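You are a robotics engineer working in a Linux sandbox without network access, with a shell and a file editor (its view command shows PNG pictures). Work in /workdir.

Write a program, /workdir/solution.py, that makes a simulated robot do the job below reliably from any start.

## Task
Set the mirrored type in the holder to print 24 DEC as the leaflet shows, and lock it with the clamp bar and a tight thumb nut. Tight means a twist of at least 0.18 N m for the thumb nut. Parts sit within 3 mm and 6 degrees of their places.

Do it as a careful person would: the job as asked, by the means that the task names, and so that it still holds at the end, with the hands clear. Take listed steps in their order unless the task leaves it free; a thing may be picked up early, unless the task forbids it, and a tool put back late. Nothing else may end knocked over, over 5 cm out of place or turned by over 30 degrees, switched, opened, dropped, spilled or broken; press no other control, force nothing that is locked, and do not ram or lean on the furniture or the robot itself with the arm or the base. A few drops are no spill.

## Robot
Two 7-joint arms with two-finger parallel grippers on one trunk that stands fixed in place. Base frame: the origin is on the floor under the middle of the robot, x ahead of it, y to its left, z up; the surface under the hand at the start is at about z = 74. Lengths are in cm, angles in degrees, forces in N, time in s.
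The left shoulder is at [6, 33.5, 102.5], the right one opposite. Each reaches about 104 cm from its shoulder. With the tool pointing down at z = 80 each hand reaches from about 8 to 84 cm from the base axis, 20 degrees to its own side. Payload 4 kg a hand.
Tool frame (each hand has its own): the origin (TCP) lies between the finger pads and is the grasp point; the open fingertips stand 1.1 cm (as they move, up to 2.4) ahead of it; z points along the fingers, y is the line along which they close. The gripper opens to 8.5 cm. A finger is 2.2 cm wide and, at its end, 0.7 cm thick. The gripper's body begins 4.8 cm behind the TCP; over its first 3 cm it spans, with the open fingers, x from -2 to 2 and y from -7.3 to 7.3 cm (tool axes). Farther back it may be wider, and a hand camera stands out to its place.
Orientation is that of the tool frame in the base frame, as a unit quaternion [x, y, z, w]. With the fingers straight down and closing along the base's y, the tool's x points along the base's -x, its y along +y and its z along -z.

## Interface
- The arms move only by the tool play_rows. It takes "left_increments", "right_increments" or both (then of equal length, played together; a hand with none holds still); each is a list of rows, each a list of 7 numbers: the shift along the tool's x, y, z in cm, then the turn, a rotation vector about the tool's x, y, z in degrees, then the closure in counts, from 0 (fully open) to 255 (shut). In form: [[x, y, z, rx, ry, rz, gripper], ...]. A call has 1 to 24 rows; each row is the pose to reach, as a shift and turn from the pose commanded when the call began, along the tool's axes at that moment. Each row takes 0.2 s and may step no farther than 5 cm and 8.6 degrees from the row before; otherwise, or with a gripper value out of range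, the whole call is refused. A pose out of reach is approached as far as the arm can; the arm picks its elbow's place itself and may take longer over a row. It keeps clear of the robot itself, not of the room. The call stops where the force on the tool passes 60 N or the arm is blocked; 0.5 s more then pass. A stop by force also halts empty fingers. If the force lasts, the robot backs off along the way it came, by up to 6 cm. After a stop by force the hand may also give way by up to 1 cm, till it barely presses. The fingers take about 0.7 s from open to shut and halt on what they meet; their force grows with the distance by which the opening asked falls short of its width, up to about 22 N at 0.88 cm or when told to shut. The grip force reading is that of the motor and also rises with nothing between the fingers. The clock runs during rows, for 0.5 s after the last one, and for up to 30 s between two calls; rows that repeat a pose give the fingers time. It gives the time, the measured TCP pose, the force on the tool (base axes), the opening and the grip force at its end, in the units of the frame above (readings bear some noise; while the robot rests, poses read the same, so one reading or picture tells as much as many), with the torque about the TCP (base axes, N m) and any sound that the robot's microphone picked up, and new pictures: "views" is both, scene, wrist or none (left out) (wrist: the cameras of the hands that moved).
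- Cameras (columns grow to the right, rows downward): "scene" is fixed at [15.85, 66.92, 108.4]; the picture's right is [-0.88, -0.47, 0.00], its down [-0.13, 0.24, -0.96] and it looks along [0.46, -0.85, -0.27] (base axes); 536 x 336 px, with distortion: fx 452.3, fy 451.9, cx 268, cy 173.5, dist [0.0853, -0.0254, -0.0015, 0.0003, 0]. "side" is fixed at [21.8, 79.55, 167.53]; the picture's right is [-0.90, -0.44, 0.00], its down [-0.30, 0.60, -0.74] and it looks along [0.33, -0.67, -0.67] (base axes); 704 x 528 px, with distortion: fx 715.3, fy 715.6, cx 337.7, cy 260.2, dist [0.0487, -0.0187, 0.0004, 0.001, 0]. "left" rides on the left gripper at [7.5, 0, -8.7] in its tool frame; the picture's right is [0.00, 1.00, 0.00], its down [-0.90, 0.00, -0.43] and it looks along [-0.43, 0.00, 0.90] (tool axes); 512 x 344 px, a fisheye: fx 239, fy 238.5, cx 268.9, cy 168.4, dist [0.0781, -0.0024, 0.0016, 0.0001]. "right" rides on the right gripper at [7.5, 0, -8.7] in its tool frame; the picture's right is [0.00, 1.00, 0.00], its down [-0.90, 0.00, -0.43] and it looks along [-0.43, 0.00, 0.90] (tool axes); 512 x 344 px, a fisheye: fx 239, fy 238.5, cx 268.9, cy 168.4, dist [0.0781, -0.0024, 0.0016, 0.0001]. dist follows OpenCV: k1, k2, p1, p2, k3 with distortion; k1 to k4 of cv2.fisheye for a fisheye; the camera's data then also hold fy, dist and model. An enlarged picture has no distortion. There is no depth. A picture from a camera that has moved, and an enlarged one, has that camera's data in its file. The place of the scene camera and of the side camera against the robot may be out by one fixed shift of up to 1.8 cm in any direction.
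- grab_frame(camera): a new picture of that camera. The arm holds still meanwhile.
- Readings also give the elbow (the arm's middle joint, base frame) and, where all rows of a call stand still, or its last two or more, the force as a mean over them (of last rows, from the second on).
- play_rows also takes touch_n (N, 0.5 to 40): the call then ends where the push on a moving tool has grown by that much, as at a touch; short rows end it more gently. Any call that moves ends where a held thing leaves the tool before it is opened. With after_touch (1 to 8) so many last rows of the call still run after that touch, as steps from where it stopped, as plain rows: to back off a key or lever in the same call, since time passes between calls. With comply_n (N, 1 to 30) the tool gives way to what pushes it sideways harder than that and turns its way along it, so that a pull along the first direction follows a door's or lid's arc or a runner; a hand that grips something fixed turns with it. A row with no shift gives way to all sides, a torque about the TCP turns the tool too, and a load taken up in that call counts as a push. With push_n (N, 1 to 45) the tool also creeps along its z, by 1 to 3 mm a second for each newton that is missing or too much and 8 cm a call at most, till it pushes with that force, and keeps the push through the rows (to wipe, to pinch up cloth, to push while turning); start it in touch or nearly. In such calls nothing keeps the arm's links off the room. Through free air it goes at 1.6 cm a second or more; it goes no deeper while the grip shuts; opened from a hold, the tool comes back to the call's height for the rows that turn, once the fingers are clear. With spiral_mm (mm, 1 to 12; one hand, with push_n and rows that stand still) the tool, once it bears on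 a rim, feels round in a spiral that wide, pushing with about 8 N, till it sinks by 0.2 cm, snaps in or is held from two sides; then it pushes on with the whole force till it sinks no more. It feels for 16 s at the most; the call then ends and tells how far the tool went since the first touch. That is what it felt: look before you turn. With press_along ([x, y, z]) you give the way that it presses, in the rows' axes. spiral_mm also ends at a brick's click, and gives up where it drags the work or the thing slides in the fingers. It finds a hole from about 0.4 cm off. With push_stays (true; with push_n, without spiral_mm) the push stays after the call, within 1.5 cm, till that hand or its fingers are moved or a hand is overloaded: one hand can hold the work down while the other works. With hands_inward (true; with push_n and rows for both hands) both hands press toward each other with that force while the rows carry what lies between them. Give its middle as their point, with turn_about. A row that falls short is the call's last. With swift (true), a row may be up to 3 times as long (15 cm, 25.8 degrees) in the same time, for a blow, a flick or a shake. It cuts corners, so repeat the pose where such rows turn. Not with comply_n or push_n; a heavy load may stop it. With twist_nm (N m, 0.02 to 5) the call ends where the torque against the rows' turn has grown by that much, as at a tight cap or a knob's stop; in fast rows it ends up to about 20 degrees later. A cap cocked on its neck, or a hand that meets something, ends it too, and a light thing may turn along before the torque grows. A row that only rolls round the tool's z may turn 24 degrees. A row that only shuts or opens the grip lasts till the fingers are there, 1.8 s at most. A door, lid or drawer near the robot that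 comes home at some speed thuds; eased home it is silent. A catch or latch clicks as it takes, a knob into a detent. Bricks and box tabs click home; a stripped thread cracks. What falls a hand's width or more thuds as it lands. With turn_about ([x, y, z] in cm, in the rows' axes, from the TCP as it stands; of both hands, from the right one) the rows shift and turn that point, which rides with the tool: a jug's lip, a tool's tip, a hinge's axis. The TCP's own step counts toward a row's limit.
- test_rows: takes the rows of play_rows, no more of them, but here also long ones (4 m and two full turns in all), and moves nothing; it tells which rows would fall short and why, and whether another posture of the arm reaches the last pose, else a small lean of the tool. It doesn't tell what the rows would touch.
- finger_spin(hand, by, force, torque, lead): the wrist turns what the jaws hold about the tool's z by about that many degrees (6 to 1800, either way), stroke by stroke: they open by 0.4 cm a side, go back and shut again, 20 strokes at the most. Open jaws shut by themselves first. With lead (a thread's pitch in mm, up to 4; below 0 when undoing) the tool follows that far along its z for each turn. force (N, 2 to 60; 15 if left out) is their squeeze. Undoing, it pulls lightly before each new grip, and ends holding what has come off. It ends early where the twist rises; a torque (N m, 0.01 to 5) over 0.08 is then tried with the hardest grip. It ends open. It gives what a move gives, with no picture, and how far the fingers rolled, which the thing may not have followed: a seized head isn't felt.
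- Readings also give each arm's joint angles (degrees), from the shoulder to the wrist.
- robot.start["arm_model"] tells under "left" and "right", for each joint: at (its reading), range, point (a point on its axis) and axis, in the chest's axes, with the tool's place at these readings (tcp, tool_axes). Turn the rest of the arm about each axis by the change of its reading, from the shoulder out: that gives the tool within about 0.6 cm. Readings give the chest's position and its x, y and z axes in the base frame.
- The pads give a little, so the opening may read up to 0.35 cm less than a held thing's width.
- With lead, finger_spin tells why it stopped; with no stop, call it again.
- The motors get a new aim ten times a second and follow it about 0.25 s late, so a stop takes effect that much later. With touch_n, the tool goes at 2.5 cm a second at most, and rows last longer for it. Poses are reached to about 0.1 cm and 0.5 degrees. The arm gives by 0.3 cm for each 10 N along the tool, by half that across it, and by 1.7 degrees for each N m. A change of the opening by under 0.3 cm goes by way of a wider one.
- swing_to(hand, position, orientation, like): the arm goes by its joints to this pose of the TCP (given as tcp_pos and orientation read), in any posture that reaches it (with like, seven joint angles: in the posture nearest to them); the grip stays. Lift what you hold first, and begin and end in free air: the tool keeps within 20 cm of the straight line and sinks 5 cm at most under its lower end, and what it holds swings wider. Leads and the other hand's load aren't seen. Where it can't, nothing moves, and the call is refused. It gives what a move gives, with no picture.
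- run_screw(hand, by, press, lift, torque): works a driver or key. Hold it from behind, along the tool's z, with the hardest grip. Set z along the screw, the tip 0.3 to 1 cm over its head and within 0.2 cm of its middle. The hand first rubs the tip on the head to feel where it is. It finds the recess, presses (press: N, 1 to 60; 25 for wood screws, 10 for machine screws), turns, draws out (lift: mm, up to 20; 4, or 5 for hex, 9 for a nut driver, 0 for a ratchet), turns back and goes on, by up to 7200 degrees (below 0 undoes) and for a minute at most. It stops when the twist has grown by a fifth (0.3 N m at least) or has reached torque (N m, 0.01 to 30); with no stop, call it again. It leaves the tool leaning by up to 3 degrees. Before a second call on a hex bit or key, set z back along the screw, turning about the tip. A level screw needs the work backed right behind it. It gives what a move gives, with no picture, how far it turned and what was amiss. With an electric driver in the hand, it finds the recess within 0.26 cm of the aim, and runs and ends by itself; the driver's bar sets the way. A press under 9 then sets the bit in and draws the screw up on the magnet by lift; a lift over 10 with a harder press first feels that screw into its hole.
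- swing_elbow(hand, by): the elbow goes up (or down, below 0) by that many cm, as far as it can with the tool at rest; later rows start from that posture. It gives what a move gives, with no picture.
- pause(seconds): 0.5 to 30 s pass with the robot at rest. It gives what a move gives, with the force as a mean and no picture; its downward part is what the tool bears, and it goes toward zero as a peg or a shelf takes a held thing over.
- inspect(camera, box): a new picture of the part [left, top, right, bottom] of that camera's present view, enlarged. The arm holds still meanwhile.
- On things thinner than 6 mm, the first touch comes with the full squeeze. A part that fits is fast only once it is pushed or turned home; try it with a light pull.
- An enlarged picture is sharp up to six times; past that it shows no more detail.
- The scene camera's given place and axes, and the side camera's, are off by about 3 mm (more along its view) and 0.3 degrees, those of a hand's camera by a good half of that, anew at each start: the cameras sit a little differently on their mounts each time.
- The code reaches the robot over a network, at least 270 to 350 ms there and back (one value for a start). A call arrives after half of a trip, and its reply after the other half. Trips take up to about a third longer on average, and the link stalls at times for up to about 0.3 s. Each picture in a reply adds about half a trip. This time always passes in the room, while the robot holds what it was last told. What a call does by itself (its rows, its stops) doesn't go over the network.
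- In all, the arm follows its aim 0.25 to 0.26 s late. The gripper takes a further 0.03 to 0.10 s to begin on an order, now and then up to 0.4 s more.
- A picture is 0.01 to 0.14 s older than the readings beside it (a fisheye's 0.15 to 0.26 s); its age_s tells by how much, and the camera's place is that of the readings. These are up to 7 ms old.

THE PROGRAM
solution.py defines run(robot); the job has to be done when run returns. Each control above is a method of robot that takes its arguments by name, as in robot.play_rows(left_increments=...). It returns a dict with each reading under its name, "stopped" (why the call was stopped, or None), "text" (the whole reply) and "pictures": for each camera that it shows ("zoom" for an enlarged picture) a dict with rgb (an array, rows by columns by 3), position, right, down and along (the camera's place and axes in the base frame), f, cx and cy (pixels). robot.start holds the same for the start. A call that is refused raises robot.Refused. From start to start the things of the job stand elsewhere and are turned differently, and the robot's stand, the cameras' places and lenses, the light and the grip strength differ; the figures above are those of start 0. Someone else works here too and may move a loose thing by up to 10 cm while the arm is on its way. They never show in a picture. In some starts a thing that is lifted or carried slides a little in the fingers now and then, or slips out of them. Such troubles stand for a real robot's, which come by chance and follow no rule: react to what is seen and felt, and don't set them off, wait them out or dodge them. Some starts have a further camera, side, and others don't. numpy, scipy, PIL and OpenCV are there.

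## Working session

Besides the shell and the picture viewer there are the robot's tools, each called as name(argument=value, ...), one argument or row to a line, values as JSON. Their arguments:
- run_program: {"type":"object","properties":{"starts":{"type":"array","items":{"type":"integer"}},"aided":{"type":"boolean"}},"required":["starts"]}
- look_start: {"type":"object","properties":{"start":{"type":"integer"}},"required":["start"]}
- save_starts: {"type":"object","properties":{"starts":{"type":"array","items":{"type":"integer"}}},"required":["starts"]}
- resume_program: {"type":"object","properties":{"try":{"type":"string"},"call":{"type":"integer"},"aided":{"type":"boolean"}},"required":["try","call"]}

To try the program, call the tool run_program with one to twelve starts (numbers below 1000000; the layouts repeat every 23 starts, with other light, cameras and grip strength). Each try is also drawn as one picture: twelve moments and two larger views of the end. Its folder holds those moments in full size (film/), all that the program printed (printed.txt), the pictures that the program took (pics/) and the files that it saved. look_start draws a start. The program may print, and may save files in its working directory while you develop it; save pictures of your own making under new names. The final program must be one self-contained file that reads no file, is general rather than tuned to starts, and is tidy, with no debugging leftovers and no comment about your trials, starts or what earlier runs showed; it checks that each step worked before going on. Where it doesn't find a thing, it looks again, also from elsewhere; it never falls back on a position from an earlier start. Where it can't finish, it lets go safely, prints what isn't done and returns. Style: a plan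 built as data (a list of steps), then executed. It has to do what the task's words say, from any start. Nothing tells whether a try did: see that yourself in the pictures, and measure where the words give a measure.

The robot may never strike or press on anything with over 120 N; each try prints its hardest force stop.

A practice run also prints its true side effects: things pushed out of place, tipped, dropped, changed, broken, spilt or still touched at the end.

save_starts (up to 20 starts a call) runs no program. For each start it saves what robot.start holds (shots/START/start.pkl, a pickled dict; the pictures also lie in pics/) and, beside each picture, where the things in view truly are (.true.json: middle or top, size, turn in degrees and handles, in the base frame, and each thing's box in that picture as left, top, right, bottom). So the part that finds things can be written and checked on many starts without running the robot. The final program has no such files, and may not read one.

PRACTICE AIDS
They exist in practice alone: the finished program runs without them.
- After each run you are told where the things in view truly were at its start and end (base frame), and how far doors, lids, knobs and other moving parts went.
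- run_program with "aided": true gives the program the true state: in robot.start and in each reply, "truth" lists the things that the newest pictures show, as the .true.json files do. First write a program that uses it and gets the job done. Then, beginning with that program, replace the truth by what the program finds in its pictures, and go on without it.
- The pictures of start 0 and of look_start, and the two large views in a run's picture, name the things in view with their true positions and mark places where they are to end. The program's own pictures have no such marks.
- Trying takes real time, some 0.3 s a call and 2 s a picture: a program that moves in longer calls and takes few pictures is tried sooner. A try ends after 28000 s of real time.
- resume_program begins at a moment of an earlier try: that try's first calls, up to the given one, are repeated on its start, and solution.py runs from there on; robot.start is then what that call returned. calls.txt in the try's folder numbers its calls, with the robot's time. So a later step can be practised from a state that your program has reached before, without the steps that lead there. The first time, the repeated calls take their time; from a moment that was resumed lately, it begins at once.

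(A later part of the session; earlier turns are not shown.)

```bash
cd /workdir && cat src/7_looks.py src/8_grips.py
```

```text
# ---------------------------------------------------------------- looking about

TILES = {"left": [(66, 10), (68, 38), (48, 40), (48, 12)], "right": [(66, -10), (68, -36), (48, -38), (48, -12)]}
SIGHTS = [unit(np.array([-np.tan(np.radians(down)), np.tan(np.radians(aside)), 1]))
          for down in (12, 0, 24) for aside in (0, -20, 20)]


class Lookout:
    """Moves the arms, one at a time, through free air and keeps the scene up to date."""

    def __init__(self, robot):
        self.scene = Scene()
        self.arms = {side: Arm(robot, side, self.scene) for side in ("left", "right")}
        self.arm = self.arms["right"]

    def misses_leaflet(self, pose, width=8.5, margin=2.0):
        leaflet = self.scene.get("leaflet")
        return not leaflet or all(gap_between(bulk, pose, BULKS["leaflet"], leaflet.pose) > margin
                                  for bulk in hand_bulk(width))

    def travel(self, arm, goal, load=()):
        """Go up, over the table and down to the goal. The load is given as points in the tool frame."""
        start = arm.lifted(arm.aim, load)
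        for detour in (0, 5, 10, 16):
            poses = arm.route(start, goal, load, detour)
            if all(self.misses_leaflet(pose, round(arm.width, 1), 0.8) for pose in poses[:-2]):
                break
        else:
            raise Mishap("the leaflet is in the way")
        stopped = arm.play(line(arm.aim, start, 1.5) + poses + line(poses[-1], goal, 1.0))
        if stopped == OUT_OF_REACH:
            arm.missed.append(goal)
            arm.unwind()
        if stopped:
            raise Mishap(f"the {arm.side} arm stopped on its way: {stopped}")
        arm.raise_elbow()

    def park(self, arm):
        self.travel(arm, arm.parking)

    def use(self, side):
        """Make way for this arm."""
        if self.arm is not self.arms[side]:
            self.park(self.arms["left" if side == "right" else "right"])
            self.arm = self.arms[side]
            self.arm.raise_elbow()
        return self.arm

    def look(self, target, distance, radius, way=Z, yaw=None):
        """A view of the target from about this distance and way, with the tool at about this yaw if one is given."""
        arm, target = self.arm, np.array(target, float)
        wish, effort = (yaw_and_lean(arm.aim)[0], 0.1) if yaw is None else (yaw, 0.5)
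        choices = []
        for twist, lean, (rank, sight) in product(range(-180, 180, 20), (0, 14, 28, 42), enumerate(SIGHTS)):
            tool = tool_turn(wish + twist, lean * arm.outward(target))
            back = -tool[:3, :3] @ sight
            pose = shift(target + distance * back) @ tool @ shift(-CAMERA[:3, 3])
            choices.append((angle(back, way) + effort * abs(twist) + 0.2 * lean + 0.7 * rank, len(choices), pose))
        for _, _, pose in sorted(choices):
            pose = arm.lifted(pose)
            if arm.reaches(pose, 1.5) and self.misses_leaflet(pose):
                self.travel(arm, pose)
                return arm.picture(target, radius)
        raise Mishap(f"the {arm.side} camera can't get near {target.round()}")

    def notice(self, view, kinds=(NAVY, RED, BRASS, BEIGE, GREY)):
        """Add to the scene what is new in the view."""
        for kind in kinds:
            for point in kind.clues(view):
                spacer = self.scene.get("spacer")
                if kind is GREY and spacer and spacer.quality * spacer.share > 0.78:
                    break
                inside = view.shows(view.project(point + grid((-1, 1), (-1, 1), [0]))).all()
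                if inside and self.scene.is_new(view, point, kind.paint):
                    thing = self.examine(kind, view, point) if kind.cell < 0.2 else recognise(kind, view, point, TABLE)
                    print("   seen", _n[0], thing.name, middle_of(thing).round(1), round(thing.quality, 2), round(thing.share, 2))  # DEV
                    if thing.quality > kind.least and thing.share > 0.6:
                        self.scene.add(thing)

    def examine(self, kind, view, point):
        """The part at a point, from a closer picture if need be."""
        if kind.cell * view.scale < 2.2:
            view = self.arm.picture(point, 2.2 * SHAPES[kind.names[0]].radius ** 0.8)
            point = min(kind.clues(view), key=lambda clue: norm(clue - point), default=point)
        thing = recognise(kind, view, point, self.scene.ground(point))
        unread = thing.name in GLYPHS and angle(thing.pose[:3, 2], view.eye - point) > 62
        return thing._replace(name=BLANK) if unread else thing

    def find_leaflet(self):
        for y, way in ((4, heading(170, 60)), (-8, heading(160, 50)), (16, heading(185, 55))):
            view = self.look((86, y, 87), 44, 36, way)
            thing = recognise(PAPER, view, view.target, TABLE)
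            print("   seen", view.number, thing.name, middle_of(thing).round(1), rotvec_of(thing.pose).round(), round(thing.quality, 2), round(thing.share, 2))  # DEV
            if thing.quality > PAPER.least:
                self.scene.add(thing)
            if thing.quality > 0.8:
                break
        if not self.scene.get("leaflet"):
            raise Mishap("the leaflet is not to be seen")

    def find_holder(self):
        for x, y in ((62, 2), (64, -14), (64, 18), (48, 0), (56, -28), (56, 32)):
            self.notice(self.look((x, y, TABLE), 32, 20), [STEEL])
            if self.scene.get("holder"):
                return
        raise Mishap("the holder is not to be seen")

    def measure_holder(self):
        """Look at the holder from all round, to learn just where it is and how the camera sits on the hand."""
        holder = self.scene.get("holder")
        middle = carry(holder.pose, (0, -2, SHELF))
        side = self.arm.sign
        views = [self.look(middle, distance, 11, heading(side * yaw + 180, lean), side * yaw) for yaw, distance, lean in
                 ((80, 17, 25), (100, 28, 0), (170, 22, 15), (250, 28, 20), (270, 17, 25))]
        known = STEEL._replace(turns=holder.pose[None, :3, :3], spread=3.0, cell=0.12)
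        sightings = [recognise(known, view, middle, TABLE).pose for view in views]
        pose, fix = calibrate(SHAPES["holder"], sightings, views)
        quality = sorted(rate(SHAPES["holder"], pose, view, 0.05)[0] for view in views)[1]
        print("   holder", pose[:3, 3].round(2), rotvec_of(pose).round(2), "fix", fix[:3, 3].round(2), rotvec_of(fix).round(2), round(quality, 2))  # DEV
        if quality < 0.5:
            raise Mishap("the holder could not be measured")
        self.arm.camera_fix = self.arm.camera_fix @ fix
        self.scene.seat("holder", (pose + holder.pose) / 2 if "holder" in self.scene.seated else pose)

    def survey(self, way=Z):
        for x, y in TILES[self.arm.side]:
            self.notice(self.look((x, y, TABLE + 1), 29, 19, way))

    def search_holder(self, name):
        """Look from three sides for a part that has fallen on the holder."""
        middle = carry(self.scene.get("holder").pose, (0, -2, SHELF))
        views = [self.look(middle, 25, 11, way) for way in (Z, heading(135, 35), heading(225, 35))]
        guesses = [pose for view in views for point in self.scene.strays(view, name) for pose in hunt(name, view, point)]
        found = guesses and self.scene.track(name, guesses, views)
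        if found: print("   on holder", name, views[0].number, middle_of(found).round(1), found.pose[2, :3].round(2), round(found.quality, 2), round(found.share, 2))  # DEV
        if found and found.quality > 0.5:
            self.scene.put(name, found.pose)

    def look_at(self, target, distance, radius, way=Z):
        """A view with the arm that is nearer to the target, unless the one in use is near enough."""
        if abs(target[1] - self.arm.shoulder[1]) > 45:
            self.use("left" if target[1] > 0 else "right")
        return self.look(target, distance, radius, way)

    def read_blanks(self):
        """Look at the face of each block whose glyph has not shown yet."""
        for thing in [thing for thing in self.scene.things if thing.name == BLANK]:
            self.scene.drop(thing)
            self.notice(self.look_at(middle_of(thing), 20, 7, unit(thing.pose[:3, 2] + 1.05 * Z)))

    def find(self, name, near=None):
        """Look for a part: round the given place, on the holder, then all over the table from several sides.

        A lying block whose glyph can't be read is taken for the one sought, to be checked once it stands.
        """
        def searches():
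            for way in (Z, heading(150, 25)) * (near is not None):
                yield self.notice(self.look_at((*near[:2], TABLE + 1), 30, 19, way))
            yield
            yield self.search_holder(name)
            for way in (heading(120, 25), heading(240, 25), Z):
                for side in sorted(self.arms, key=lambda side: side != self.arm.side):
                    self.use(side)
                    yield self.survey(way)

        if self.scene.get(name):
            return
        for _ in searches():
            if not self.scene.get(name):
                self.read_blanks()
            blank = self.scene.get(BLANK)
            if not self.scene.get(name) and name in GLYPHS and blank and blank.pose[2, 2] < 0.7:
                self.scene.put(name, blank.pose)
            if self.scene.get(name):
                return
        raise Mishap(f"{name} is not to be seen")
# ---------------------------------------------------------------- choosing how to take a part

# A grip is the tool's pose in the part's frame; a move takes a part with it to a goal, or drags it if its opening is 0.
Grip = namedtuple("Grip", "cost tool width slack", defaults=(0.45,))
Move = namedtuple("Move", "side grip symmetry opening goal final")
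# A handle tells where a part may be pinched, and how it may be left halfway to being the right way up.
Handle = namedtuple("Handle", "core sides depths slides symmetries halfway")
BLOCK_HANDLE = Handle(1.4 * Z, ((Y, 2.4), (X, 2.2)), (0.1, -0.15, -0.4), (0, 0.25, 0.5, 0.75, 0.95), (0,),
                      [-22 * X, 22 * X, 22 * Y, -22 * Y] + LYING[:3])
HANDLES = {
    "bar": Handle(0.54 * Z, ((Y, 3.78), (Z, 1.08)), (0.25, 0.05, -0.2), (0, 1.2), (0, 180), [60 * X, -60 * X]),
    "nut": Handle(2.05 * Z, ((Y, 2.7),), (0.9, 0.45, 0.2, -0.1, -0.4), (0,), range(0, 360, 30), LYING[:2]),
}
FOOT_BULK = Bulk([FOOT], 0.3)
STAGES = sorted(product(range(41, 60, 3), range(-15, 16, 3)), key=lambda spot: norm(np.subtract(spot, (48, 0))))


def handle_of(name):
    return HANDLES.get(name, BLOCK_HANDLE)


def points_down(tool, within=62):
    return angle(tool[:3, 2], -Z) < within


@lru_cache(None)
def grips_of(name):
    """The ways of pinching a part, the surest first."""
    handle, grips = handle_of(name), []
    slides = sorted({side * slide for slide in handle.slides for side in (-1, 1)})
    leans = [0] + [side * lean for lean in (8, 16, 24, 32, 45, 58, 75, 90, 105, 122, 135, 150, 165) for side in (-1, 1)]
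    for (axis, width), side, lean, skew in product(handle.sides, (1, -1), leans + [180], (0, -4, 4, -8, 8)):
        across, down = side * axis, -Y if axis is Z else -Z
        tool = np.eye(4)
        tool[:3, :3] = np.c_[np.cross(across, down), across, down]
        tool = tool @ turn(lean * Y) @ turn(skew * X)
        for (shallow, depth), slide in product(enumerate(handle.depths), slides):
            pose = shift(handle.core) @ tool @ shift(slide, 0, depth - tip_ahead(width))
            if name in HANDLES:
                sound = not skew or depth >= 0.2
            else:
                sound = axis is X or gap_between(hand_bulk(width)[0], pose, FOOT_BULK, np.eye(4)) > 0.25
            if sound:
                grips.append(Grip(6 * shallow + 2 * handle.slides.index(abs(slide)) + 8 * abs(skew), pose, width))
    return grips


def rough_grips(name, pose):
    """Upright pinches of a part as it lies, whatever its tilt: it turns between the fingers as they close."""
    hull, core, grips = BULKS[name].hull, carry(pose, handle_of(name).core), []
    for yaw, (shallow, depth) in product(range(0, 360, 10), enumerate((0.3, -0.1, -0.5, -0.9))):
        tool = inv(pose) @ shift(core) @ tool_turn(yaw)
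        across = carry(inv(tool), hull)[:, 1]
        width, skew = np.ptp(across), np.degrees(np.arccos(abs(tool[:3, 1]).max().clip(0, 1)))
        if width < 6:
            tool = tool @ shift(0, across.min() + width / 2, depth - tip_ahead(min(width, 3)))
            grips.append(Grip(12 * shallow + skew, tool, width, width - 0.9))
    return grips


class Planner:
    """Chooses an arm, a grip and, where the part can't go straight to its place, a spot to set it down on the way."""

    def __init__(self, arms, scene):
        self.arms, self.scene = arms, scene

    def fits(self, name, pose, width, margin=0.1):
        fingers, rest = hand_bulk(round(width, 1))
        return self.scene.room(fingers, pose, name) > margin and self.scene.room(rest, pose, name) > 0.45

    def reaches(self, arm, pose):
        """Whether the arm gets down to the pose and up again, short of where the other one waits."""
        if abs(pose[1, 3] - arm.shoulder[1]) > 54:
            return False
        return arm.reaches(pose) and arm.reaches(arm.lifted(pose @ shift(0, 0, -3)) @ shift(0, 0, -1.5), 0.2)

    def opening_for(self, name, pose, grip):
        """The opening with which the hand gets round the part, or None."""
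        if self.fits(name, pose, grip.width):
            for spare in (2.0, 1.2, 0.6):
                if all(self.fits(name, pose @ shift(0, 0, -back), grip.width + spare) for back in (0, 1.5, 3)):
                    return grip.width + spare
        return None

    def can_open(self, name, pose, width, margin=0.1):
        return all(self.fits(name, shift(0, 0, rise) @ pose, width + spare, margin)
                   for rise, spare in product((0, 1.5), (-0.2, 0.5)))

    def can_leave(self, arm, name, pose, width):
        return self.reaches(arm, pose) and self.can_open(name, pose, width)

    def takes(self, name, grips, in_use):
        """The arms and grips that can take the part where it lies, the best first."""
        choices, pose = [], self.scene.get(name).pose
        for degrees in handle_of(name).symmetries:
            symmetry = turn(degrees * Z)
            for grip in grips:
                tool = pose @ symmetry @ grip.tool
                lean = angle(tool[:3, 2], -Z)
                for side in self.arms if points_down(tool) else ():
                    cost = grip.cost + 0.5 * lean + 4 * (side != in_use) + 0.03 * angle(tool[:3, 0], self.arms[side].aim[:3, 0])
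                    choices.append((cost, len(choices), side, grip, symmetry, tool))
        for _, _, side, grip, symmetry, tool in sorted(choices):
            if self.reaches(self.arms[side], tool):
                yield side, grip, symmetry, tool

    def free_spots(self, name):
        """The few spots, in reach of both arms, with the most room for the part."""
        def room(spot):
            gaps = [BULKS[thing.name].gaps(carry(inv(thing.pose), [[*spot, TABLE + 0.5]])).min() + 2.5 * (thing.name == "mat")
                    for thing in self.scene.things if thing.name != name]
            return min(*gaps, BULKS[name].radius + 4.5)

        return sorted(STAGES, key=room, reverse=True)[:6]

    def stage_for(self, arm, name, grip, rests, spots):
        """A pose on one of the spots at which this grip can leave the part. A lying part gets its top to one side."""
        bulk, now = BULKS[name], yaw_and_lean(arm.aim)[0]
        for rest in (turn(rest) for rest in rests if points_down(turn(rest) @ grip.tool)):
            rest = shift(-carry(rest, bulk.middle) * [1, 1, 0] - carry(rest, bulk.hull)[:, 2].min() * Z) @ rest
            if not self.can_open(name, shift(0, 0, TABLE) @ rest @ grip.tool, grip.width + 0.7):
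                continue
            yaws = now - yaw_and_lean(rest @ grip.tool)[0] + np.array(sorted(range(-180, 180, 30), key=abs))
            for spot, yaw in product(spots, yaws):
                pose = shift(*spot, TABLE) @ turn(yaw * Z) @ rest
                if -0.65 < pose[0, 2] < 0.1 and self.can_leave(arm, name, pose @ grip.tool, grip.width + 0.7):
                    return pose
        return None

    def move_for(self, name, places, in_use):
        """The next move that brings the part nearer to one of these places, which are all alike."""
        limit = 17 if name in HANDLES else 33
        final = [grip for grip in grips_of(name) if points_down(grip.tool, limit) and abs(grip.tool[1, 1]) > 0.9999]
        for side, grip, symmetry, tool in self.takes(name, final, in_use):
            arm = self.arms[side]
            handiest = sorted(places, key=lambda place: abs(arm.posture(place @ grip.tool).roll))
            goal = next((place for place in handiest if self.can_leave(arm, name, place @ grip.tool, grip.width)), None)
            opening = goal is not None and self.opening_for(name, tool, grip)
            if opening:
                return Move(side, grip, symmetry, opening, goal, True)
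        spots, pose = self.free_spots(name), self.scene.get(name).pose
        for grips, rests in ((grips_of(name), UPRIGHT), (grips_of(name), handle_of(name).halfway),
                             (rough_grips(name, pose), [rotvec_of(pose)])):
            usable = [grip for grip in grips if any(points_down(turn(rest) @ grip.tool) for rest in rests)]
            for side, grip, symmetry, tool in self.takes(name, usable, in_use):
                opening = self.opening_for(name, tool, grip)
                goal = self.stage_for(self.arms[side], name, grip, rests, spots) if opening else None
                if goal is not None:
                    return Move(side, grip, symmetry, opening, goal, False)
        return self.drag_for(name, in_use)

    def drag_for(self, name, in_use):
        """With shut fingers on top of the part, the drag that best lets a hand take it afterwards."""
        thing, bulk = self.scene.get(name), BULKS[name]
        takes = list(islice(self.takes(name, grips_of(name), in_use), 8))

        def merit(offset):
            gaps = np.array([min(gap_between(bulk, shift(t * offset) @ thing.pose, BULKS[other.name], other.pose)
                                 for other in self.scene.things if other is not thing) for t in (0.1, 0.4, 0.7, 1)])
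            opening = max((self.opening_for(name, shift(offset) @ tool, grip) or grip.width) - grip.width
                          for _, grip, _, tool in takes) if takes else 0
            farness = norm((middle_of(thing) + offset)[:2] - STAGES[0])
            return 10 * np.minimum(gaps, 0.3).sum() + 2 * opening - 0.1 * farness - 0.1 * norm(offset)

        offset = max((length * heading(way) for length in (2, 4, 7) for way in range(0, 360, 20)), key=merit)
        top = np.r_[middle_of(thing)[:2], corners_of(thing)[:, 2].max()]
        for lean, yaw, arm in product((0, 10, 20), range(0, 360, 20), self.arms.values()):
            pose = shift(top) @ tool_turn(yaw, lean * arm.outward(top)) @ shift(0, 0, -tip_ahead(0))
            if all(self.reaches(arm, tool) and self.fits(name, tool, 0) for tool in (pose, shift(offset) @ pose)):
                return Move(arm.side, Grip(0, inv(thing.pose) @ pose, 0), np.eye(4), 0, shift(offset) @ thing.pose, False)
        raise Mishap(f"no hand gets at {name}")

    def spinning_grasp(self, pose, in_use):
        """The arm, and the grasp as near the vertical as it can reach, for turning the nut at this pose."""
        head = carry(pose, HANDLES["nut"].core)
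        for lean, side in product((0, 2, 4, 6), sorted(self.arms, key=lambda side: side != in_use)):
            arm = self.arms[side]
            grasps = [shift(head) @ tool_turn(yaw, lean * arm.outward(head)) @ shift(0, 0, 0.45 - tip_ahead(2.7))
                      for yaw in range(0, 360, 30)]
            grasp = min(grasps, key=lambda grasp: abs(arm.posture(grasp).roll))
            if self.reaches(arm, grasp):
                return side, grasp
        raise Mishap("no hand reaches the stud")
```

```bash
cd /workdir && cat src/9_job.py
```

```text
# ---------------------------------------------------------------- handling

ROW = ("2", "4", "spacer", "D", "E", "C")  # mirrored type reads from the right end of the holder
END_WALL, BAR_TOP, THREAD_TOP = 6.715, SHELF + 1.12, STUD_TOP - 0.53
BAR_DROP = 1.72  # how high the type keeps the fingers, and so the bar, over the bar's place
TWIST = 0.25  # N m, with a margin over the 0.18 that counts as tight
PLACES = {**{name: shift(END_WALL - 1.1 - 2.2 * slot, ROW_Y, FLOOR) for slot, name in enumerate(ROW)},
          "bar": shift(0, 0, SHELF), "nut": shift(0, 0, BAR_TOP)}
SLIDES = [shift(x, 0, z) @ turn(tilt * Y) for x, z, tilt in product((0, -0.6, 0.6), (0, 0.6), (0, -15, 15))]
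Load = namedtuple("Load", "name pose width")


class Handler(Lookout):
    """Measures parts, picks them up and sets them down."""

    def __init__(self, robot):
        super().__init__(robot)
        self.robot = robot
        self.planner = Planner(self.arms, self.scene)
        self.load = None

    def measure(self, name, hover):
        """Fix a part's pose from two sides, ending at the hover pose. Tells whether it is still about where it was."""
        thing, arm = self.scene.get(name), self.arm
        middle, radius = middle_of(thing), SHAPES[name].radius + 1.5
        way = Z if angle(carry(hover, CAMERA[:3, 3]) - middle, Z) > 18 else -hover[:3, 2]
        views = [self.look(middle, 15 + radius, radius, way, yaw_and_lean(hover)[0])]
        self.notice(arm.picture(middle, radius + 5), (RED, BRASS, BEIGE))
        self.travel(arm, hover)
        views.append(arm.picture(middle, radius))
        found = self.scene.track(name, [thing.pose @ alike for alike in lookalikes(name)], views)
        if found.quality < 0.65:
            print("   poor", round(found.quality, 2))  # DEV
            found = self.scene.track(name, [found.pose] + hunt(name, views[0], middle), views)
            found = self.scene.track(name, [found.pose @ alike for alike in lookalikes(name)], views)
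        print("   measure", name, views[0].number, middle_of(found).round(2), "moved", (middle_of(found) - middle).round(2), rotvec_of(inv(thing.pose) @ found.pose).round(), "q", round(found.quality, 2), round(found.share, 2))  # DEV
        self.scene.forget(name)
        if found.quality < 0.5 or name in GLYPHS and not bears_glyph(name, found.pose, views):
            self.find(name, middle)
            return False
        self.scene.put(name, found.pose)
        self.scene.in_doubt = False
        return True

    def grasp_of(self, name, move):
        return self.scene.get(name).pose @ move.symmetry @ move.grip.tool

    def hover_for(self, name, move):
        return self.arm.lifted(self.grasp_of(name, move) @ shift(0, 0, -3))

    def approach(self, name, places):
        """Bring a hand over the part, look at it afresh, and give the move to make from there."""
        for _ in range(6):
            self.find(name)
            move = self.planner.move_for(name, places, self.arm.side)
            arm = self.use(move.side)
            hover = self.hover_for(name, move)
            if self.measure(name, hover):
                move = self.planner.move_for(name, places, self.arm.side)
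                if move.side == arm.side and is_near(hover, self.hover_for(name, move), 3, 35):
                    return move
        raise Mishap(f"{name} could not be measured")

    def reach(self, name, grasp, opening):
        """From just above, bring the open fingers round a part."""
        arm, over = self.arm, grasp @ shift(0, 0, -3)
        arm.open_to(opening)
        if arm.move(over, 0.8, touch_n=8) or arm.settle(over, 0.08) or arm.move(grasp, 0.3, touch_n=6):
            raise Mishap(f"the fingers met something on their way to {name}")

    def pick(self, name, move):
        arm, grasp = self.arm, self.grasp_of(name, move)
        print("   pick", name, move.side, "final" if move.final else "stage", "tool", move.grip.tool[:3, 3].round(2), "lean", round(angle(move.grip.tool[:3, 2], -Z)), "cost", move.grip.cost, "open", move.opening, "yaw", round(yaw_and_lean(grasp)[0]), np.round(arm.posture(grasp)[:4]), round(move.grip.slack, 1))  # DEV
        self.reach(name, grasp, move.opening)
        arm.shut()
        print("   shut", arm.width, "arm error", (arm.pose - grasp)[:3, 3].round(2), arm.force)  # DEV
        if not -move.grip.slack < arm.width - move.grip.width < 0.3:
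            raise Mishap(f"the fingers did not close on {name}")
        core, planned = handle_of(name).core, inv(move.grip.tool)
        miss = carry(inv(arm.pose) @ self.scene.get(name).pose, core) - carry(planned, core)
        self.load = Load(name, shift(miss * [1, 0, 1]) @ planned, min(move.grip.width, arm.width + 0.45))
        self.scene.forget(name)
        stopped = self.rise()
        self.check_hold()
        if stopped and arm.force[2] < -10:
            self.release(0.6)
            raise Mishap(f"{name} is stuck where it lies")

    def drag(self, name, move):
        """Press on a part that has no room for the fingers, and draw it into the open."""
        arm, offset = self.arm, (move.goal - self.scene.get(name).pose)[:3, 3]
        arm.shut()
        if arm.move(shift(0, 0, -1.5) @ self.grasp_of(name, move), 0.25, touch_n=5):
            arm.move(shift(offset) @ arm.aim, 0.3, push_n=14)
        print("   drag", name, offset.round(1), (arm.pose - self.grasp_of(name, move))[:3, 3].round(2), arm.force)  # DEV
        self.scene.put(name, move.goal)
        self.rise()
        arm.open_to(8.5)

    def advance(self, name, places):
        """Make the next move with a part, and give it. After a final one the part is in the hand."""
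        move = self.approach(name, places)
        if not move.opening:
            self.drag(name, move)
            return move
        self.pick(name, move)
        if not move.final:
            self.set_down(move.goal)
        return move

    def fetch(self, name, places):
        """Get the part into a hand, by way of free spots if need be, with a grip that suits one of the places. Gives it."""
        for _ in range(6):
            move = self.advance(name, places)
            if move.final:
                return move.goal
        raise Mishap(f"no grip on {name} suits its place")

    def check_hold(self):
        if self.arm.width < self.load.width - 0.6:
            raise Mishap(f"{self.load.name} slipped out of the fingers")

    def outline(self):
        """The corners of what the hand holds, in the tool frame."""
        return carry(self.load.pose, BULKS[self.load.name].hull) if self.load else ()

    def rise(self):
        return self.arm.move(self.arm.lifted(self.arm.aim, self.outline()), 0.5, touch_n=20)

    def regard(self):
        """See how the part sits in the fingers now, and tell whether it showed. It can slide in the plane of the pads."""
        self.check_hold()
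        arm, (name, held, width) = self.arm, self.load
        shape = SHAPES[name]
        view = arm.picture(carry(arm.pose @ held, shape.middle), shape.radius + 1.2)
        axes = np.kron(np.eye(2), arm.pose[:3, :3])
        firm, loose = (axes @ np.diag([give, 30, give, 300, 20 * give, 300]) @ axes.T for give in (3, 0.1))
        found = self.scene.track(name, [arm.pose @ held], [view], firm)
        slid = self.scene.track(name, [arm.pose @ slide @ held for slide in SLIDES[:1 if found.quality > 0.65 else None]], [view], loose)
        print("   firm/loose", round(found.quality, 2), round(slid.quality, 2))  # DEV
        if slid.quality > found.quality + 0.08:
            found = slid
        print("   in hand", view.number, (carry(inv(arm.pose) @ found.pose, shape.middle) - carry(held, shape.middle)).round(2), rotvec_of(inv(arm.pose) @ found.pose @ inv(held)).round(1), "q", round(found.quality, 2), round(found.share, 2), "w", arm.width)  # DEV
        if found.quality > 0.4:
            self.load = Load(name, inv(arm.pose) @ found.pose, width)
        return found.quality > 0.4

    def bring(self, goal):
        """Carry the part to just over a goal."""
        self.travel(self.arm, self.arm.lifted(goal @ inv(self.load.pose), self.outline()), self.outline())

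    def way_left(self, goal):
        """Where the part is, in the axes of its goal."""
        return (inv(goal) @ self.arm.pose @ self.load.pose)[:3, 3]

    def feed(self, goal, step, force):
        """Move the part toward a pose till something holds it up. Gives what is left of the way."""
        for _ in range(5):
            before = self.arm.pose
            stopped = self.arm.move(goal @ inv(self.load.pose), step, touch_n=force)
            self.check_hold()
            print("   feed", (inv(self.holder) @ goal)[:3, 3].round(2), "left", self.way_left(goal).round(2), "F", (self.arm.force @ self.holder[:3, :3]).round(1), stopped and stopped[:30])  # DEV
            if not stopped or norm((self.arm.pose - before)[:3, 3]) < 0.07:
                break
        return self.way_left(goal)

    def release(self, spare):
        name, held, width = self.load
        self.scene.put(name, self.arm.pose @ held)
        self.withdraw(width + spare)

    def withdraw(self, opening):
        self.load = None
        self.arm.open_to(opening)
        self.rise()
        self.arm.open_to(8.5)

    def set_down(self, goal):
        self.bring(goal)
        self.regard()
        if self.feed(shift(0, 0, 0.6) @ goal, 0.5, 4)[2] < 0.3:
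            self.feed(shift(0, 0, -0.6) @ goal, 0.15, 3)
        self.release(1.2)

    def let_go(self):
        """Set down on a free spot what the hand holds, and lift the open hand clear."""
        arm = self.arm
        arm.play([arm.aim] * 3)
        if not self.load or arm.width < 0.5:
            return self.withdraw(min(arm.width + (arm.closure == SHUT), 8.5))
        self.load = self.load._replace(width=min(self.load.width, arm.width + 0.3))
        self.rise()
        self.regard()
        name, held, width = self.load
        rests, spots = UPRIGHT + handle_of(name).halfway, self.planner.free_spots(name)
        goal = self.planner.stage_for(arm, name, Grip(0, inv(held), width), rests, spots)
        if goal is not None:
            return self.set_down(goal)
        arm.move(shift(0, 0, TABLE - arm.aim[2, 3]) @ arm.aim, 0.3, touch_n=3)
        self.release(1.2)


class Setter(Handler):
    """The steps of the job."""

    @property
    def holder(self):
        return self.scene.get("holder").pose

    def place_of(self, name):
        return self.holder @ PLACES[name]

    def review(self, names):
        """Look from two sides at those of the parts that should be in their places, and note which of them are."""
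        names = [name for name in names if self.scene.get(name)
                 and norm((self.scene.get(name).pose - self.place_of(name))[:2, 3]) < 0.8]
        if not names:
            return
        corners = np.vstack([carry(self.place_of(name), BULKS[name].hull) for name in names])
        middle = corners.mean(0)
        radius = norm(corners - middle, axis=1).max() + 1.2
        along = yaw_and_lean(self.holder @ DOWN)[0]
        yaw = along + 180 * round((yaw_and_lean(self.arm.aim)[0] - along) / 180)
        views = [self.look(middle, 15 + 1.3 * radius, radius, heading(yaw + 180, lean), yaw) for lean in (37, 0)]
        for name in names:
            pose, hull = self.scene.get(name).pose, BULKS[name].hull
            turns = handle_of(name).symmetries
            place = min((self.place_of(name) @ turn(degrees * Z) for degrees in turns), key=lambda place: norm(place - pose))
            found = self.scene.track(name, [place, pose], views, np.diag([0, 0, 1, 30, 30, 30]))
            miss = abs(carry(inv(place) @ found.pose, hull) - hull).max()
            print("   seat", name, views[0].number, (inv(place) @ found.pose)[:3, 3].round(2), rotvec_of(inv(place) @ found.pose).round(1), "miss", round(miss, 2), "q", round(found.quality, 2), round(found.share, 2))  # DEV
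            seated = name in self.scene.seated
            if seated and found.share < 0.35:
                continue
            if found.quality < 0.4 or name in GLYPHS and not seated and not bears_glyph(name, found.pose, views):
                self.scene.forget(name)
            elif miss < (0.55 if seated else 0.33):
                self.scene.seat(name, place)
            else:
                self.scene.put(name, found.pose)

    def confirm(self, *names):
        self.review(names)
        for name in names:
            if name not in self.scene.seated:
                raise Mishap(f"{name} is not in its place")

    def hover(self, goal, within):
        """Put the part at a pose in free air, after a look at how it sits in the fingers."""
        shows, (name, held, width) = self.regard(), self.load
        tool = goal @ inv(held)
        if not (shows and self.arm.reaches(tool, 0.1) and self.planner.can_open(name, tool, width, -0.12)):
            raise Mishap(f"{name} has shifted in the fingers")
        if norm(self.feed(goal, 0.3, 4)) > 0.4 or self.arm.settle(tool, within):
            raise Mishap(f"{name} met something on its way down")

    def insert(self, goal, height, depth):
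        """From this height lower the part to a goal, and on by up to this depth. If it catches, lift it and try again."""
        for _ in range(3):
            self.hover(goal @ shift(0, 0, height), 0.06)
            self.feed(goal @ shift(0, 0, -depth), 0.12, 5)
            if self.way_left(goal)[2] > 0.25 and self.load.name == "nut":
                self.arm.feel_for_hole()
                print("   spiral", self.way_left(goal).round(2), self.arm.force)  # DEV
            if self.way_left(goal)[2] < 0.25:
                return
            self.feed(goal @ shift(0, 0, height), 0.3, 10)
        raise Mishap(f"{self.load.name} did not go into its place")

    def in_the_way(self, name):
        """The other blocks that lie in the channel at or beyond this block's place, the farthest first."""
        place = inv(self.place_of(name))
        spots = [(*carry(place, middle_of(thing)), thing.name) for thing in self.scene.things
                 if thing.name in (*GLYPHS, "spacer") and thing.name != name]
        end = -END_WALL - PLACES[name][0, 3]
        return [other for x, y, z, other in sorted(spots) if end < x < 1.1 and abs(y) < 2 and z > 0.8]

    def set_type(self, name):
        """Lower a block into the channel a little short of its place, then slide it up to its neighbour."""
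        place = self.place_of(name)
        self.find(name)
        self.review([name])
        if name in self.scene.seated:
            return
        for other in self.in_the_way(name):
            self.advance(other, [])
        self.fetch(name, [place])
        self.bring(place @ shift(-0.35, 0, 0))
        self.hover(place @ shift(-0.35, 0, 3.4), 0.1)
        if name == ROW[-1]:
            self.hover(place @ shift(-0.35, 0, 1.3), 0.15)
        self.insert(place @ shift(-0.12 if name == ROW[-1] else -0.35, 0, 0), 1.3, 0.3)
        here = shift(self.arm.pose[:3, 3] + 0.04 * Z) @ spin(self.arm.aim) @ self.load.pose
        for force in (3, 6):
            if self.feed(here @ shift(0.2 - (inv(place) @ here)[0, 3], 0, 0), 0.1, force)[0] > -0.4:
                break
        self.release(0.5)
        self.confirm(name)

    def set_bar(self, name):
        """Thread the bar onto the stud as far as the fingers clear the type, and let it slide down onto its pins."""
        self.confirm(*ROW)
        entry = self.place_of(name) @ shift(0, 0, BAR_DROP)
        self.fetch(name, [entry])
        self.bring(entry)
        self.insert(entry, 0.85, 0.4)
        self.release(0.6)
        self.confirm(name)

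    def is_on_stud(self, name):
        miss = inv(self.place_of(name)) @ self.scene.get(name).pose
        return norm(miss[:2, 3]) < 0.35 and angle(miss[:3, 2], Z) < 12

    def set_nut(self, name):
        """Put the nut on the stud, take a new, upright grip on it and spin it down till it is tight."""
        self.find(name)
        entries = [self.holder @ shift(0, 0, THREAD_TOP) @ turn(degrees * Z) for degrees in HANDLES[name].symmetries]
        if not self.is_on_stud(name):
            entry = self.fetch(name, entries)
            self.bring(entry)
            self.insert(entry, 0.9, 0.3)
            self.release(1.0)
        side, grasp = self.planner.spinning_grasp(entries[0], self.arm.side)
        arm = self.use(side)
        if not self.measure(name, arm.lifted(grasp @ shift(0, 0, -3))) or not self.is_on_stud(name):
            raise Mishap("the nut is not on the stud")
        height = np.clip((inv(self.holder) @ self.scene.get(name).pose)[2, 3], BAR_TOP, THREAD_TOP)
        self.reach(name, shift(0, 0, height - THREAD_TOP) @ grasp, 4.4)
        tight = self.tighten()
        self.withdraw(4.4)
        self.scene.put(name, self.place_of(name))
        if not tight:
            raise Mishap("the nut did not get tight")
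        self.confirm(name)

    def tighten(self):
        """Spin the nut till two tries running meet the full twist. Tells whether they did."""
        arm, firm = self.arm, 0
        for _ in range(7):
            reply = self.robot.finger_spin(hand=arm.side, by=900, torque=TWIST, lead=1.0)
            arm.read(reply)
            arm.aim = arm.pose
            print("   spin", reply["fingers rolled"], reply["strokes"], reply["stopped"], (inv(self.holder) @ arm.pose)[:3, 3].round(2))  # DEV
            firm = firm + 1 if "to the torque asked" in (reply["stopped"] or "") else 0
            if firm > 1 and reply["fingers rolled"] < 45:
                return True
        return False

    def take_bearings(self, side):
        """Find the leaflet and the holder, measure the holder with this arm's camera, and look over its side."""
        self.use(side)
        self.look((50, 15 * self.arm.sign, TABLE), 30, 19)
        if not self.scene.get("leaflet"):
            self.find_leaflet()
        if not self.scene.get("holder"):
            self.find_holder()
        self.measure_holder()
        self.survey()

    def recover(self, name):
        """After a mishap: free the hand, and see afresh how things lie round the part and in the holder."""
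        self.let_go()
        if name in PLACES:
            spot = middle_of(self.scene.get(name)) if self.scene.get(name) else self.arm.pose[:3, 3]
            self.scene.clear(spot, 8)
            self.scene.in_doubt = True
            self.find(name, spot)
            for names in (["bar"], ROW):
                if "bar" not in self.scene.seated:
                    self.review(names)

    def stand_clear(self, side):
        self.park(self.arms[side])


# ---------------------------------------------------------------- the plan

Step = namedtuple("Step", "label action subject")
PLAN = [
    *(Step(f"look over the {side} side", Setter.take_bearings, side) for side in ("left", "right")),
    *(Step(f"set the {name} in the holder", Setter.set_type, name) for name in ROW),
    Step("lay on the clamp bar", Setter.set_bar, "bar"),
    Step("tighten the thumb nut", Setter.set_nut, "nut"),
    *(Step(f"take the {side} hand clear", Setter.stand_clear, side) for side in ("left", "right")),
]
MOST_MISHAPS, MOST_ALIKE = 20, 6


def run(robot):
    setter, done, mishaps = Setter(robot), set(), []
    step = PLAN[0]

    def remaining():
        """Parts count as done only while they are seen to be in their places."""
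        return [step for step in PLAN if not (step.subject in setter.scene.seated if step.subject in PLACES else step in done)]

    while remaining() and len(mishaps) < MOST_MISHAPS and not (mishaps and mishaps.count(mishaps[-1]) >= MOST_ALIKE):
        try:
            if mishaps:
                setter.recover(step.subject)
            while remaining():
                step = remaining()[0]
                step.action(setter, step.subject)
                done.add(step)
        except Exception as error:
            mishaps.append(f"Could not {step.label}: {error}.")
            print(mishaps[-1])
            if not isinstance(error, Mishap): print(traceback.format_exc())  # DEV
    if not remaining():
        print("Done: the type is set and locked.")
        return
    try:
        setter.let_go()
    except Exception as error:
        print(f"While letting go: {error}.")
    print("Not done: " + "; ".join(step.label for step in remaining()) + ".")
```

```bash
cd /workdir && ls dev runs | head -150; cat dev/hook.py dev/run1.py dev/run3.py dev/lib.py dev/fake.py dev/ed.py
```

```text
dev:
base0.py
build.sh
ed.py
fake.py
geo.py
geo1.py
hook.py
lib.py
lib_patch.py
probe.py
run1.py
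run2.py
run3.py
run4.py
run5.py
run6.py
run_survey.py
sheet.py
t.py
t1.py
t10.py
t11.py
t12.py
t13.py
t14.py
t15.py
t15b.py
t16.py
t17.py
t18.py
t19.py
t2.py
t20.py
t21.py
t22.py
t23.py
t24.py
t25.py
t3.py
t4.py
t5.py
t6.py
t7.py
t8.py
t9.py
util.py

runs:
002_start1
003_start0
004_start0
005_start0
006_start0
007_start0
008_start1
008_start11
008_start2
008_start4
008_start6
008_start8
009_start4
010_start2
010_start4
010_start8
011_start6
012_start6
013_start6
014_start6
015_start6
016_start0
016_start11
016_start4
017_start0
017_start3
017_start4
017_start5
018_start10
018_start4
018_start7
018_start9
019_start10
019_start7
020_start24
020_start25
020_start27
020_start29
020_start30
020_start31
020_start32
020_start34
021_start29
022_start29
022_start31
023_start23
023_start26
023_start28
023_start33
024_start28


# ---- development hooks
import pickle as _pk, time as _time
_n = [0]
_picture = Arm.picture
def _saving(self, target, radius):
    real = self.robot
    class Tap:
        def inspect(s, **k):
            s.r = real.inspect(**k); return s.r
    self.robot = tap = Tap()
    try: view = _picture(self, target, radius)
    finally: self.robot = real
    p = dict(tap.r['pictures']['zoom']); _n[0] += 1
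    p.update(camera=view.camera, side=self.side, pose=self.pose, width=self.width, white=self.white, fix=self.camera_fix, target=target, radius=radius, free=np.packbits(view.free), rgb=cv2.imencode('.png', p['rgb'])[1])
    _pk.dump(p, open('v%03d.pkl' % _n[0], 'wb')); view.number = _n[0]
    return view
Arm.picture = _saving
import builtins, traceback
def print(*a):
    s=' '.join(str(x) for x in a); open('log.txt','a').write(s+'\n')
    if not s.startswith('   '): builtins.print(s)
np.set_printoptions(suppress=True,linewidth=200)
_run=run
def run(robot):
    _run(robot)
    print('cpu',round(_time.process_time()))
# practice only: let go of parts on the way, to exercise the recovery
import collections as _c
_rng=np.random.default_rng(int(_time.time())%100000)
_drops=_c.Counter(); _bring=Handler.bring
MOST_MISHAPS=40
def _dropping(self, goal):
    name=self.load.name; arm=self.arm
    if _drops[name]<DROPS.get(name,0) and norm((goal-self.place_of(name))[:2,3])<1.5:
        _drops[name]+=1
        end=goal@inv(self.load.pose)
        for _ in range(50):
            t=min(1,_rng.uniform(.2,1.15)); yaw=yaw_and_lean(arm.aim)[0]
            pose=arm.lifted(shift(arm.aim[:3,3]*(1-t)+t*end[:3,3])@tool_turn(yaw,_rng.uniform(0,45)*heading(_rng.uniform(0,360))),self.outline())
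            if arm.reaches(pose,2) and self.misses_leaflet(pose): break
        self.travel(arm,pose,self.outline())
        print('DROP',name,(inv(self.holder)@arm.pose@self.load.pose)[:3,3].round(1))
        arm.open_to(8.5); arm.shut()
    return _bring(self, goal)
Handler.bring=_dropping
DROPS={'nut':3,'bar':2,'spacer':1}
import sys,glob,pickle,json,time,cv2,numpy as np
sys.path.insert(0,'/workdir')
from mont import mont
exec(''.join(open(f).read() for f in sorted(glob.glob('/workdir/src/[1-9]*.py'))))
NAMES={'letter %s block'%c:c.upper() for c in 'acden'}
NAMES.update({'figure two block':'2','figure four block':'4','figure five block':'5','figure six block':'6','blank spacer':'spacer','clamp bar':'bar','thumb nut':'nut'})
def truth(s):
    T={}
    for f in glob.glob(f'/workdir/shots/{s}/pics/*.true.json'):
        for o in json.load(open(f))['things']: T[NAMES.get(o['name'],o['name'])]=o
    return T
def true_pose(n,o):
    c={'spacer':(0,.3,1.2),'bar':(0,0,.54),'nut':(0,0,1.35)}.get(n,(0,.3,1.5))
    return shift(o['centre'])@turn(o['yaw']*Z)@shift(-np.array(c))
def loadv(d,n):
    p=pickle.load(open(f'/workdir/runs/{d}/v{n:03d}.pkl','rb')); p['rgb']=cv2.imdecode(p['rgb'],1)
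    given=shift(p['position']); given[:3,:3]=Rotation.from_matrix(np.c_[p['right'],p['down'],p['along']]).as_matrix()
    white=p['white']
    if d.startswith('008'):
        q=pickle.load(open(f'/workdir/runs/{d}/v{1 if n<6 else 6:03d}.pkl','rb')); white=np.median(cv2.imdecode(q['rgb'],1),axis=(0,1))
    v=View(p,p['camera'] if 'camera' in p else given@p['fix'],white,p['target']); v.free=np.unpackbits(p['free'])[:v.free.size].reshape(v.free.shape); v.p=p; v.rgb=p['rgb']; v.given=given
    return v
def draw(im,v,shape,pose,col=(0,255,0),k=1,label=None):
    pts=carry(pose,shape.edges_from(carry(inv(pose),v.camera[:3,3]))[0]); px=(v.project(pts)+.5)*k-.5
    for x,y in px:
        if abs(x)<5000 and abs(y)<5000: cv2.circle(im,(int(x*16),int(y*16)),int(16*(1 if k>1 else .6)),col,-1,cv2.LINE_AA,4)
    if label and len(px) and abs(px).max()<5000: cv2.putText(im,label,(int(px[:,0].max()),int(px[:,1].min())),0,.5,col,1,cv2.LINE_AA)
def bgr(v,k=1): return cv2.resize(v.rgb[:,:,::-1],None,fx=k,fy=k,interpolation=cv2.INTER_CUBIC).copy()
from lib import *
np.set_printoptions(suppress=True,linewidth=200,precision=2)
class FakeRobot:
    def __init__(s,n): s.start=pickle.load(open(f'/workdir/shots/{n}/start.pkl','rb'))
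def world(n,stud):
    r=FakeRobot(n); sc=Scene(); arms={s:Arm(r,s,sc) for s in ('left','right')}
    sc.seat('holder',shift(*stud,TABLE)@turn(-90*Z))
    return arms,sc,Planner(arms,sc)
def sub(f,a,b):
    f='/workdir/src/'+f
    s=open(f).read(); assert s.count(a)==1,(f,a,s.count(a)); open(f,'w').write(s.replace(a,b))
```

```bash
cd /workdir && ls -la runs/024_start28 | head -20; cat runs/024_start28/printed.txt | head -30; cat dev/t22.py dev/t23.py dev/t25.py dev/t15b.py
```

```text
total 1224
drwxr-xr-x  4 agent agent    4096 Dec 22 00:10 .
drwxr-xr-x 52 agent agent    4096 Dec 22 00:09 ..
-rw-r--r--  1 agent agent     343 Jan  1  1970 calls.txt
drwxr-xr-x  2 agent agent    4096 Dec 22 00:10 film
-rw-r--r--  1 agent agent 1140312 Jan  1  1970 film.png
drwxr-xr-x  2 agent agent    4096 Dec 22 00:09 pics
-rw-r--r--  1 agent agent    1721 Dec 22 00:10 printed.txt
-rw-r--r--  1 agent agent   85037 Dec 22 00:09 solution.py
swing -15 None [  13.   65. -100.   31.   85.  116.   42.] elbow [ 43.45  25.91 120.67] best [ 34.  19. 130.] tcp [ 62.    4.9 104. ] 11.2
swing -15 None [  13.   65. -100.   31.   85.  116.   42.] elbow [ 43.13  25.86 120.51] best [ 34.  19. 130.] tcp [ 62.    4.9 104.1] 12.4
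swing -15 None [  13.   65. -100.   31.   85.  116.   42.] elbow [ 43.13  25.86 120.51] best [ 34.  19. 130.] tcp [ 62.    4.9 104. ] 13.5
swing 30 None [ 22.  50. -16.  32.  12.  99.  59.] elbow [ 35.71  21.36 129.89] best [ 34.  19. 130.] tcp [ 62.    4.9 104.1] 17.4
swing 30 None [ 22.  50. -16.  32.  12.  99.  59.] elbow [ 35.86  21.35 130.11] best [ 34.  19. 130.] tcp [ 62.    4.9 104. ] 18.5
refused it found no way there; nothing moved
to low None [26. 49. -1. 33.  1. 99. 64.] elbow [ 34.39  19.56 130.53] best [ 34.  19. 130.] tcp [ 62.    5.  104.1] 20.5
swing 30 None [26. 49. -1. 33.  1. 99. 64.] elbow [ 34.52  19.65 130.14] best [ 34.  19. 130.] tcp [ 62.   5. 104.] 21.7
swing 30 None [26. 49. -1. 33.  1. 99. 64.] elbow [ 34.52  19.65 130.14] best [ 34.  19. 130.] tcp [ 62.   5. 104.] 22.8
home None [ -5.  10.   4. 104.  -0.  66.  99.] elbow [ 13.28  34.07 144.04] best [ 13.  34. 144.] tcp [ 42.  38. 100.] 26.9
to low None [  13.   66. -103.   32.   87.  117.   42.] elbow [ 43.65  25.84 120.18] best [ 34.  19. 130.] tcp [ 62.   5. 104.] 36.3
swing 30 None [ 21.  50. -23.  32.  17.  99.  58.] elbow [ 36.52  22.37 129.68] best [ 34.  19. 130.] tcp [ 62.   5. 104.] 40.0
swing 30 None [25. 49. -6. 33.  4. 98. 62.] elbow [ 35.09  20.13 130.45] best [ 34.  19. 130.] tcp [ 62.   5. 104.] 41.7
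home None [ -7.  10.   2. 104.  -0.  66.  98.] elbow [ 13.32  34.63 143.74] best [ 13.  34. 144.] tcp [ 41.9  38.  100. ] 45.8
from fake import *
d='023_start23'
ims=[]
for n in (50,57,59,77,78,92):
    v=loadv(d,n); im=bgr(v,1)
    for kind in (BEIGE,):
        cl=kind.clues(v)
        if not cl: continue
        p=min(cl,key=lambda c:norm(c-v.target))
        for tn,col in ((RESTING,(0,255,0)),(WEDGED,(0,0,255))):
            t=recognise(kind._replace(turns=tn),v,p,75.6)
            print(n,t.name,middle_of(t),t.pose[:3,2],round(t.quality,2))
            draw(im,v,SHAPES[t.name],t.pose,col)
    ims+= [bgr(v,1),im]
mont(ims,'../tmp/a.png',4,400)
from fake import *
d='023_start26'
h=Handler.__new__(Handler); h.scene=Scene()
views=[loadv(d,66),loadv(d,68)]
t=recognise(GREY,views[0],views[0].target,74); t=h.track('spacer',[t.pose@a for a in lookalikes('spacer')],views)
print(t.pose,t.quality, carry(t.pose,BULKS['spacer'].hull)[:,2].min())
arms,sc,pl=world(3,(66.7,2.5)); sc.put('spacer',t.pose); name='spacer'
import collections
c=collections.Counter()
us=[g for g in grips_of(name) if points_down(g.tool)]
for g in us:
    tool=t.pose@g.tool
    if points_down(tool):
        k=(round(angle(g.tool[:3,2],-Z)),round(angle(tool[:3,2],-Z)),g.width)
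        c[k,'all']+=1
        for s in arms:
            if pl.reaches(arms[s],tool):
                c[k,'reach',s]+=1
                if pl.opening_for(name,tool,g):
                    c[k,'open',s]+=1
                    if pl.stage_for(arms[s],name,g,UPRIGHT,pl.free_spots(name)) is not None: c[k,'stage',s]+=1
for k in sorted(c): print(k,c[k])
for g in us:
    tool=t.pose@g.tool
    if points_down(tool) and g.cost==0: print(g.width,tool[:3,:3].T.round(2).tolist(),[np.round(arms[s].posture(tool)[:3]) for s in arms],[round(sc.room(b,tool,name),2) for b in hand_bulk(g.width)])
print('---- 28')
for n in range(322,332):
    p=loadv('023_start28',n).p
    print(n,p['side'],p['pose'][:3,3],np.round(yaw_and_lean(p['pose'])[0]),yaw_and_lean(p['pose'])[1],np.round(arms[p['side']].posture(p['pose'])[:3]))
r=FakeRobot(3).start
print(r['left_joint angles'],r['arm_model']['left']['range'])
from fake import *
ims=[]
for d,n in [('023_start33',k) for k in (61,63,64,69,72,79,87,91)]+[('023_start23',k) for k in (49,53)]:
    v=loadv(d,n); print(n,v.p['radius'],round(v.scale,1),v.eye)
    pale=v.paints[PAINTS.index("grey")] * ramp(v.tones[..., 0], -0.5, -0.3)
    ims+= [bgr(v,1),cv2.cvtColor((pale*255).astype(np.uint8),cv2.COLOR_GRAY2BGR)]
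mont(ims,'../tmp/a.png',6,320)
from fake import *
import collections
rng=np.random.default_rng(int(sys.argv[2])); which=sys.argv[1].split(',')
STUDS=[(61.7,2.5),(61.7,12.5),(66.7,7.5),(66.7,-2.5),(71.7,-7.5),(71.7,7.5)]
res=collections.Counter()
for it in range(int(sys.argv[3])):
    stud=STUDS[rng.integers(len(STUDS))]; name=which[it%len(which)]
    arms,sc,pl=world(0,stud); H=sc.get('holder').pose
    order=[*ROW,'bar','nut']
    for n in order[:order.index(name)]: sc.seat(n,H@PLACES[n])
    if name=='nut':
        for a in arms.values(): a.headroom=STUD_TOP+3
    sx,sy=stud
    for dy in (-25,25): sc.things.append(Thing('mat',shift(sx-3.7,sy+dy,TABLE)@turn(-90*Z),1,1))
    for n,dx,dy in (('N',-6.4,31),('A',-6.4,19),('5',-6.4,-19),('6',0.2,-28)): sc.put(n,shift(sx+dx,sy+dy,TABLE+.6)@turn(-87*Z))
    sc.put('leaflet',shift(sx+20,sy-2,TABLE)@turn(-90*Z)@turn(63*X))
    rests={'bar':[0*Z,0*Z,90*X],'nut':[0*Z,90*Y,66*Y,180*X]}.get(name,[0*Z,*LYING,180*X])
    k=rng.integers(len(rests)); rest=rests[k]
    for _ in range(1000):
        p=np.r_[rng.uniform(sx-12,sx+10),np.clip(sy+rng.uniform(-32,32),-45,45),0]
        R=turn((rng.integers(4)*90+rng.normal()*10)*Z)@turn(rest); b=BULKS[name]
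        g=sc.ground(p); g=TABLE+.6 if g>TABLE+.3 else TABLE
        pose=shift(p-carry(R,b.middle)*[1,1,0]+(g+.02-carry(R,b.hull)[:,2].min())*Z)@R
        if min(gap_between(b,pose,BULKS[t.name],t.pose) for t in sc.things)>0.005 and min(gap_between(b,pose,BULKS[t.name],t.pose) for t in sc.things if t.name!='mat' or g==TABLE)<0.9: break
    sc.put(name,pose)
    places={'bar':[H@PLACES['bar']@shift(0,0,BAR_DROP)],'nut':[H@shift(0,0,THREAD_TOP)@turn(d*Z) for d in range(0,360,30)]}.get(name,[H@PLACES[name]])
    side='right'; t0=time.time(); out='loop'; log=[]
    for r in range(5):
        m=pl.move_for(name,places,side)
        if m is None:
            try: side,tp,off=pl.drag_for(name,side)
            except Mishap: out='none%d'%r; break
            log.append(('drag',off.round(1).tolist())); sc.put(name,shift(off)@sc.get(name).pose); continue
        side=m.side; log.append((side[0],round(angle(m.grip.tool[:3,2],-Z)),m.grip.cost))
        if m.final: out='ok%d'%r; break
        goal=m.goal
        if name=='bar' and goal[2,2]<.9: goal=shift(*goal[:2,3],TABLE)@turn(np.degrees(np.arctan2(goal[1,0],goal[0,0]))*Z)
        sc.put(name,goal)
    res[name,tuple(np.array(rest).tolist()),out]+=1
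    gap=min(gap_between(b,pose,BULKS[t.name],t.pose) for t in sc.things if t.name not in(name,'mat'))
    if not out.startswith('ok') or 'drag' in str(log): print(it,name,stud,p,rest,'top',pose[:3,2],out,log,'gap %.1f'%gap,'t %.1f'%(time.time()-t0),flush=True)
for k in sorted(res): print(k,res[k])
```

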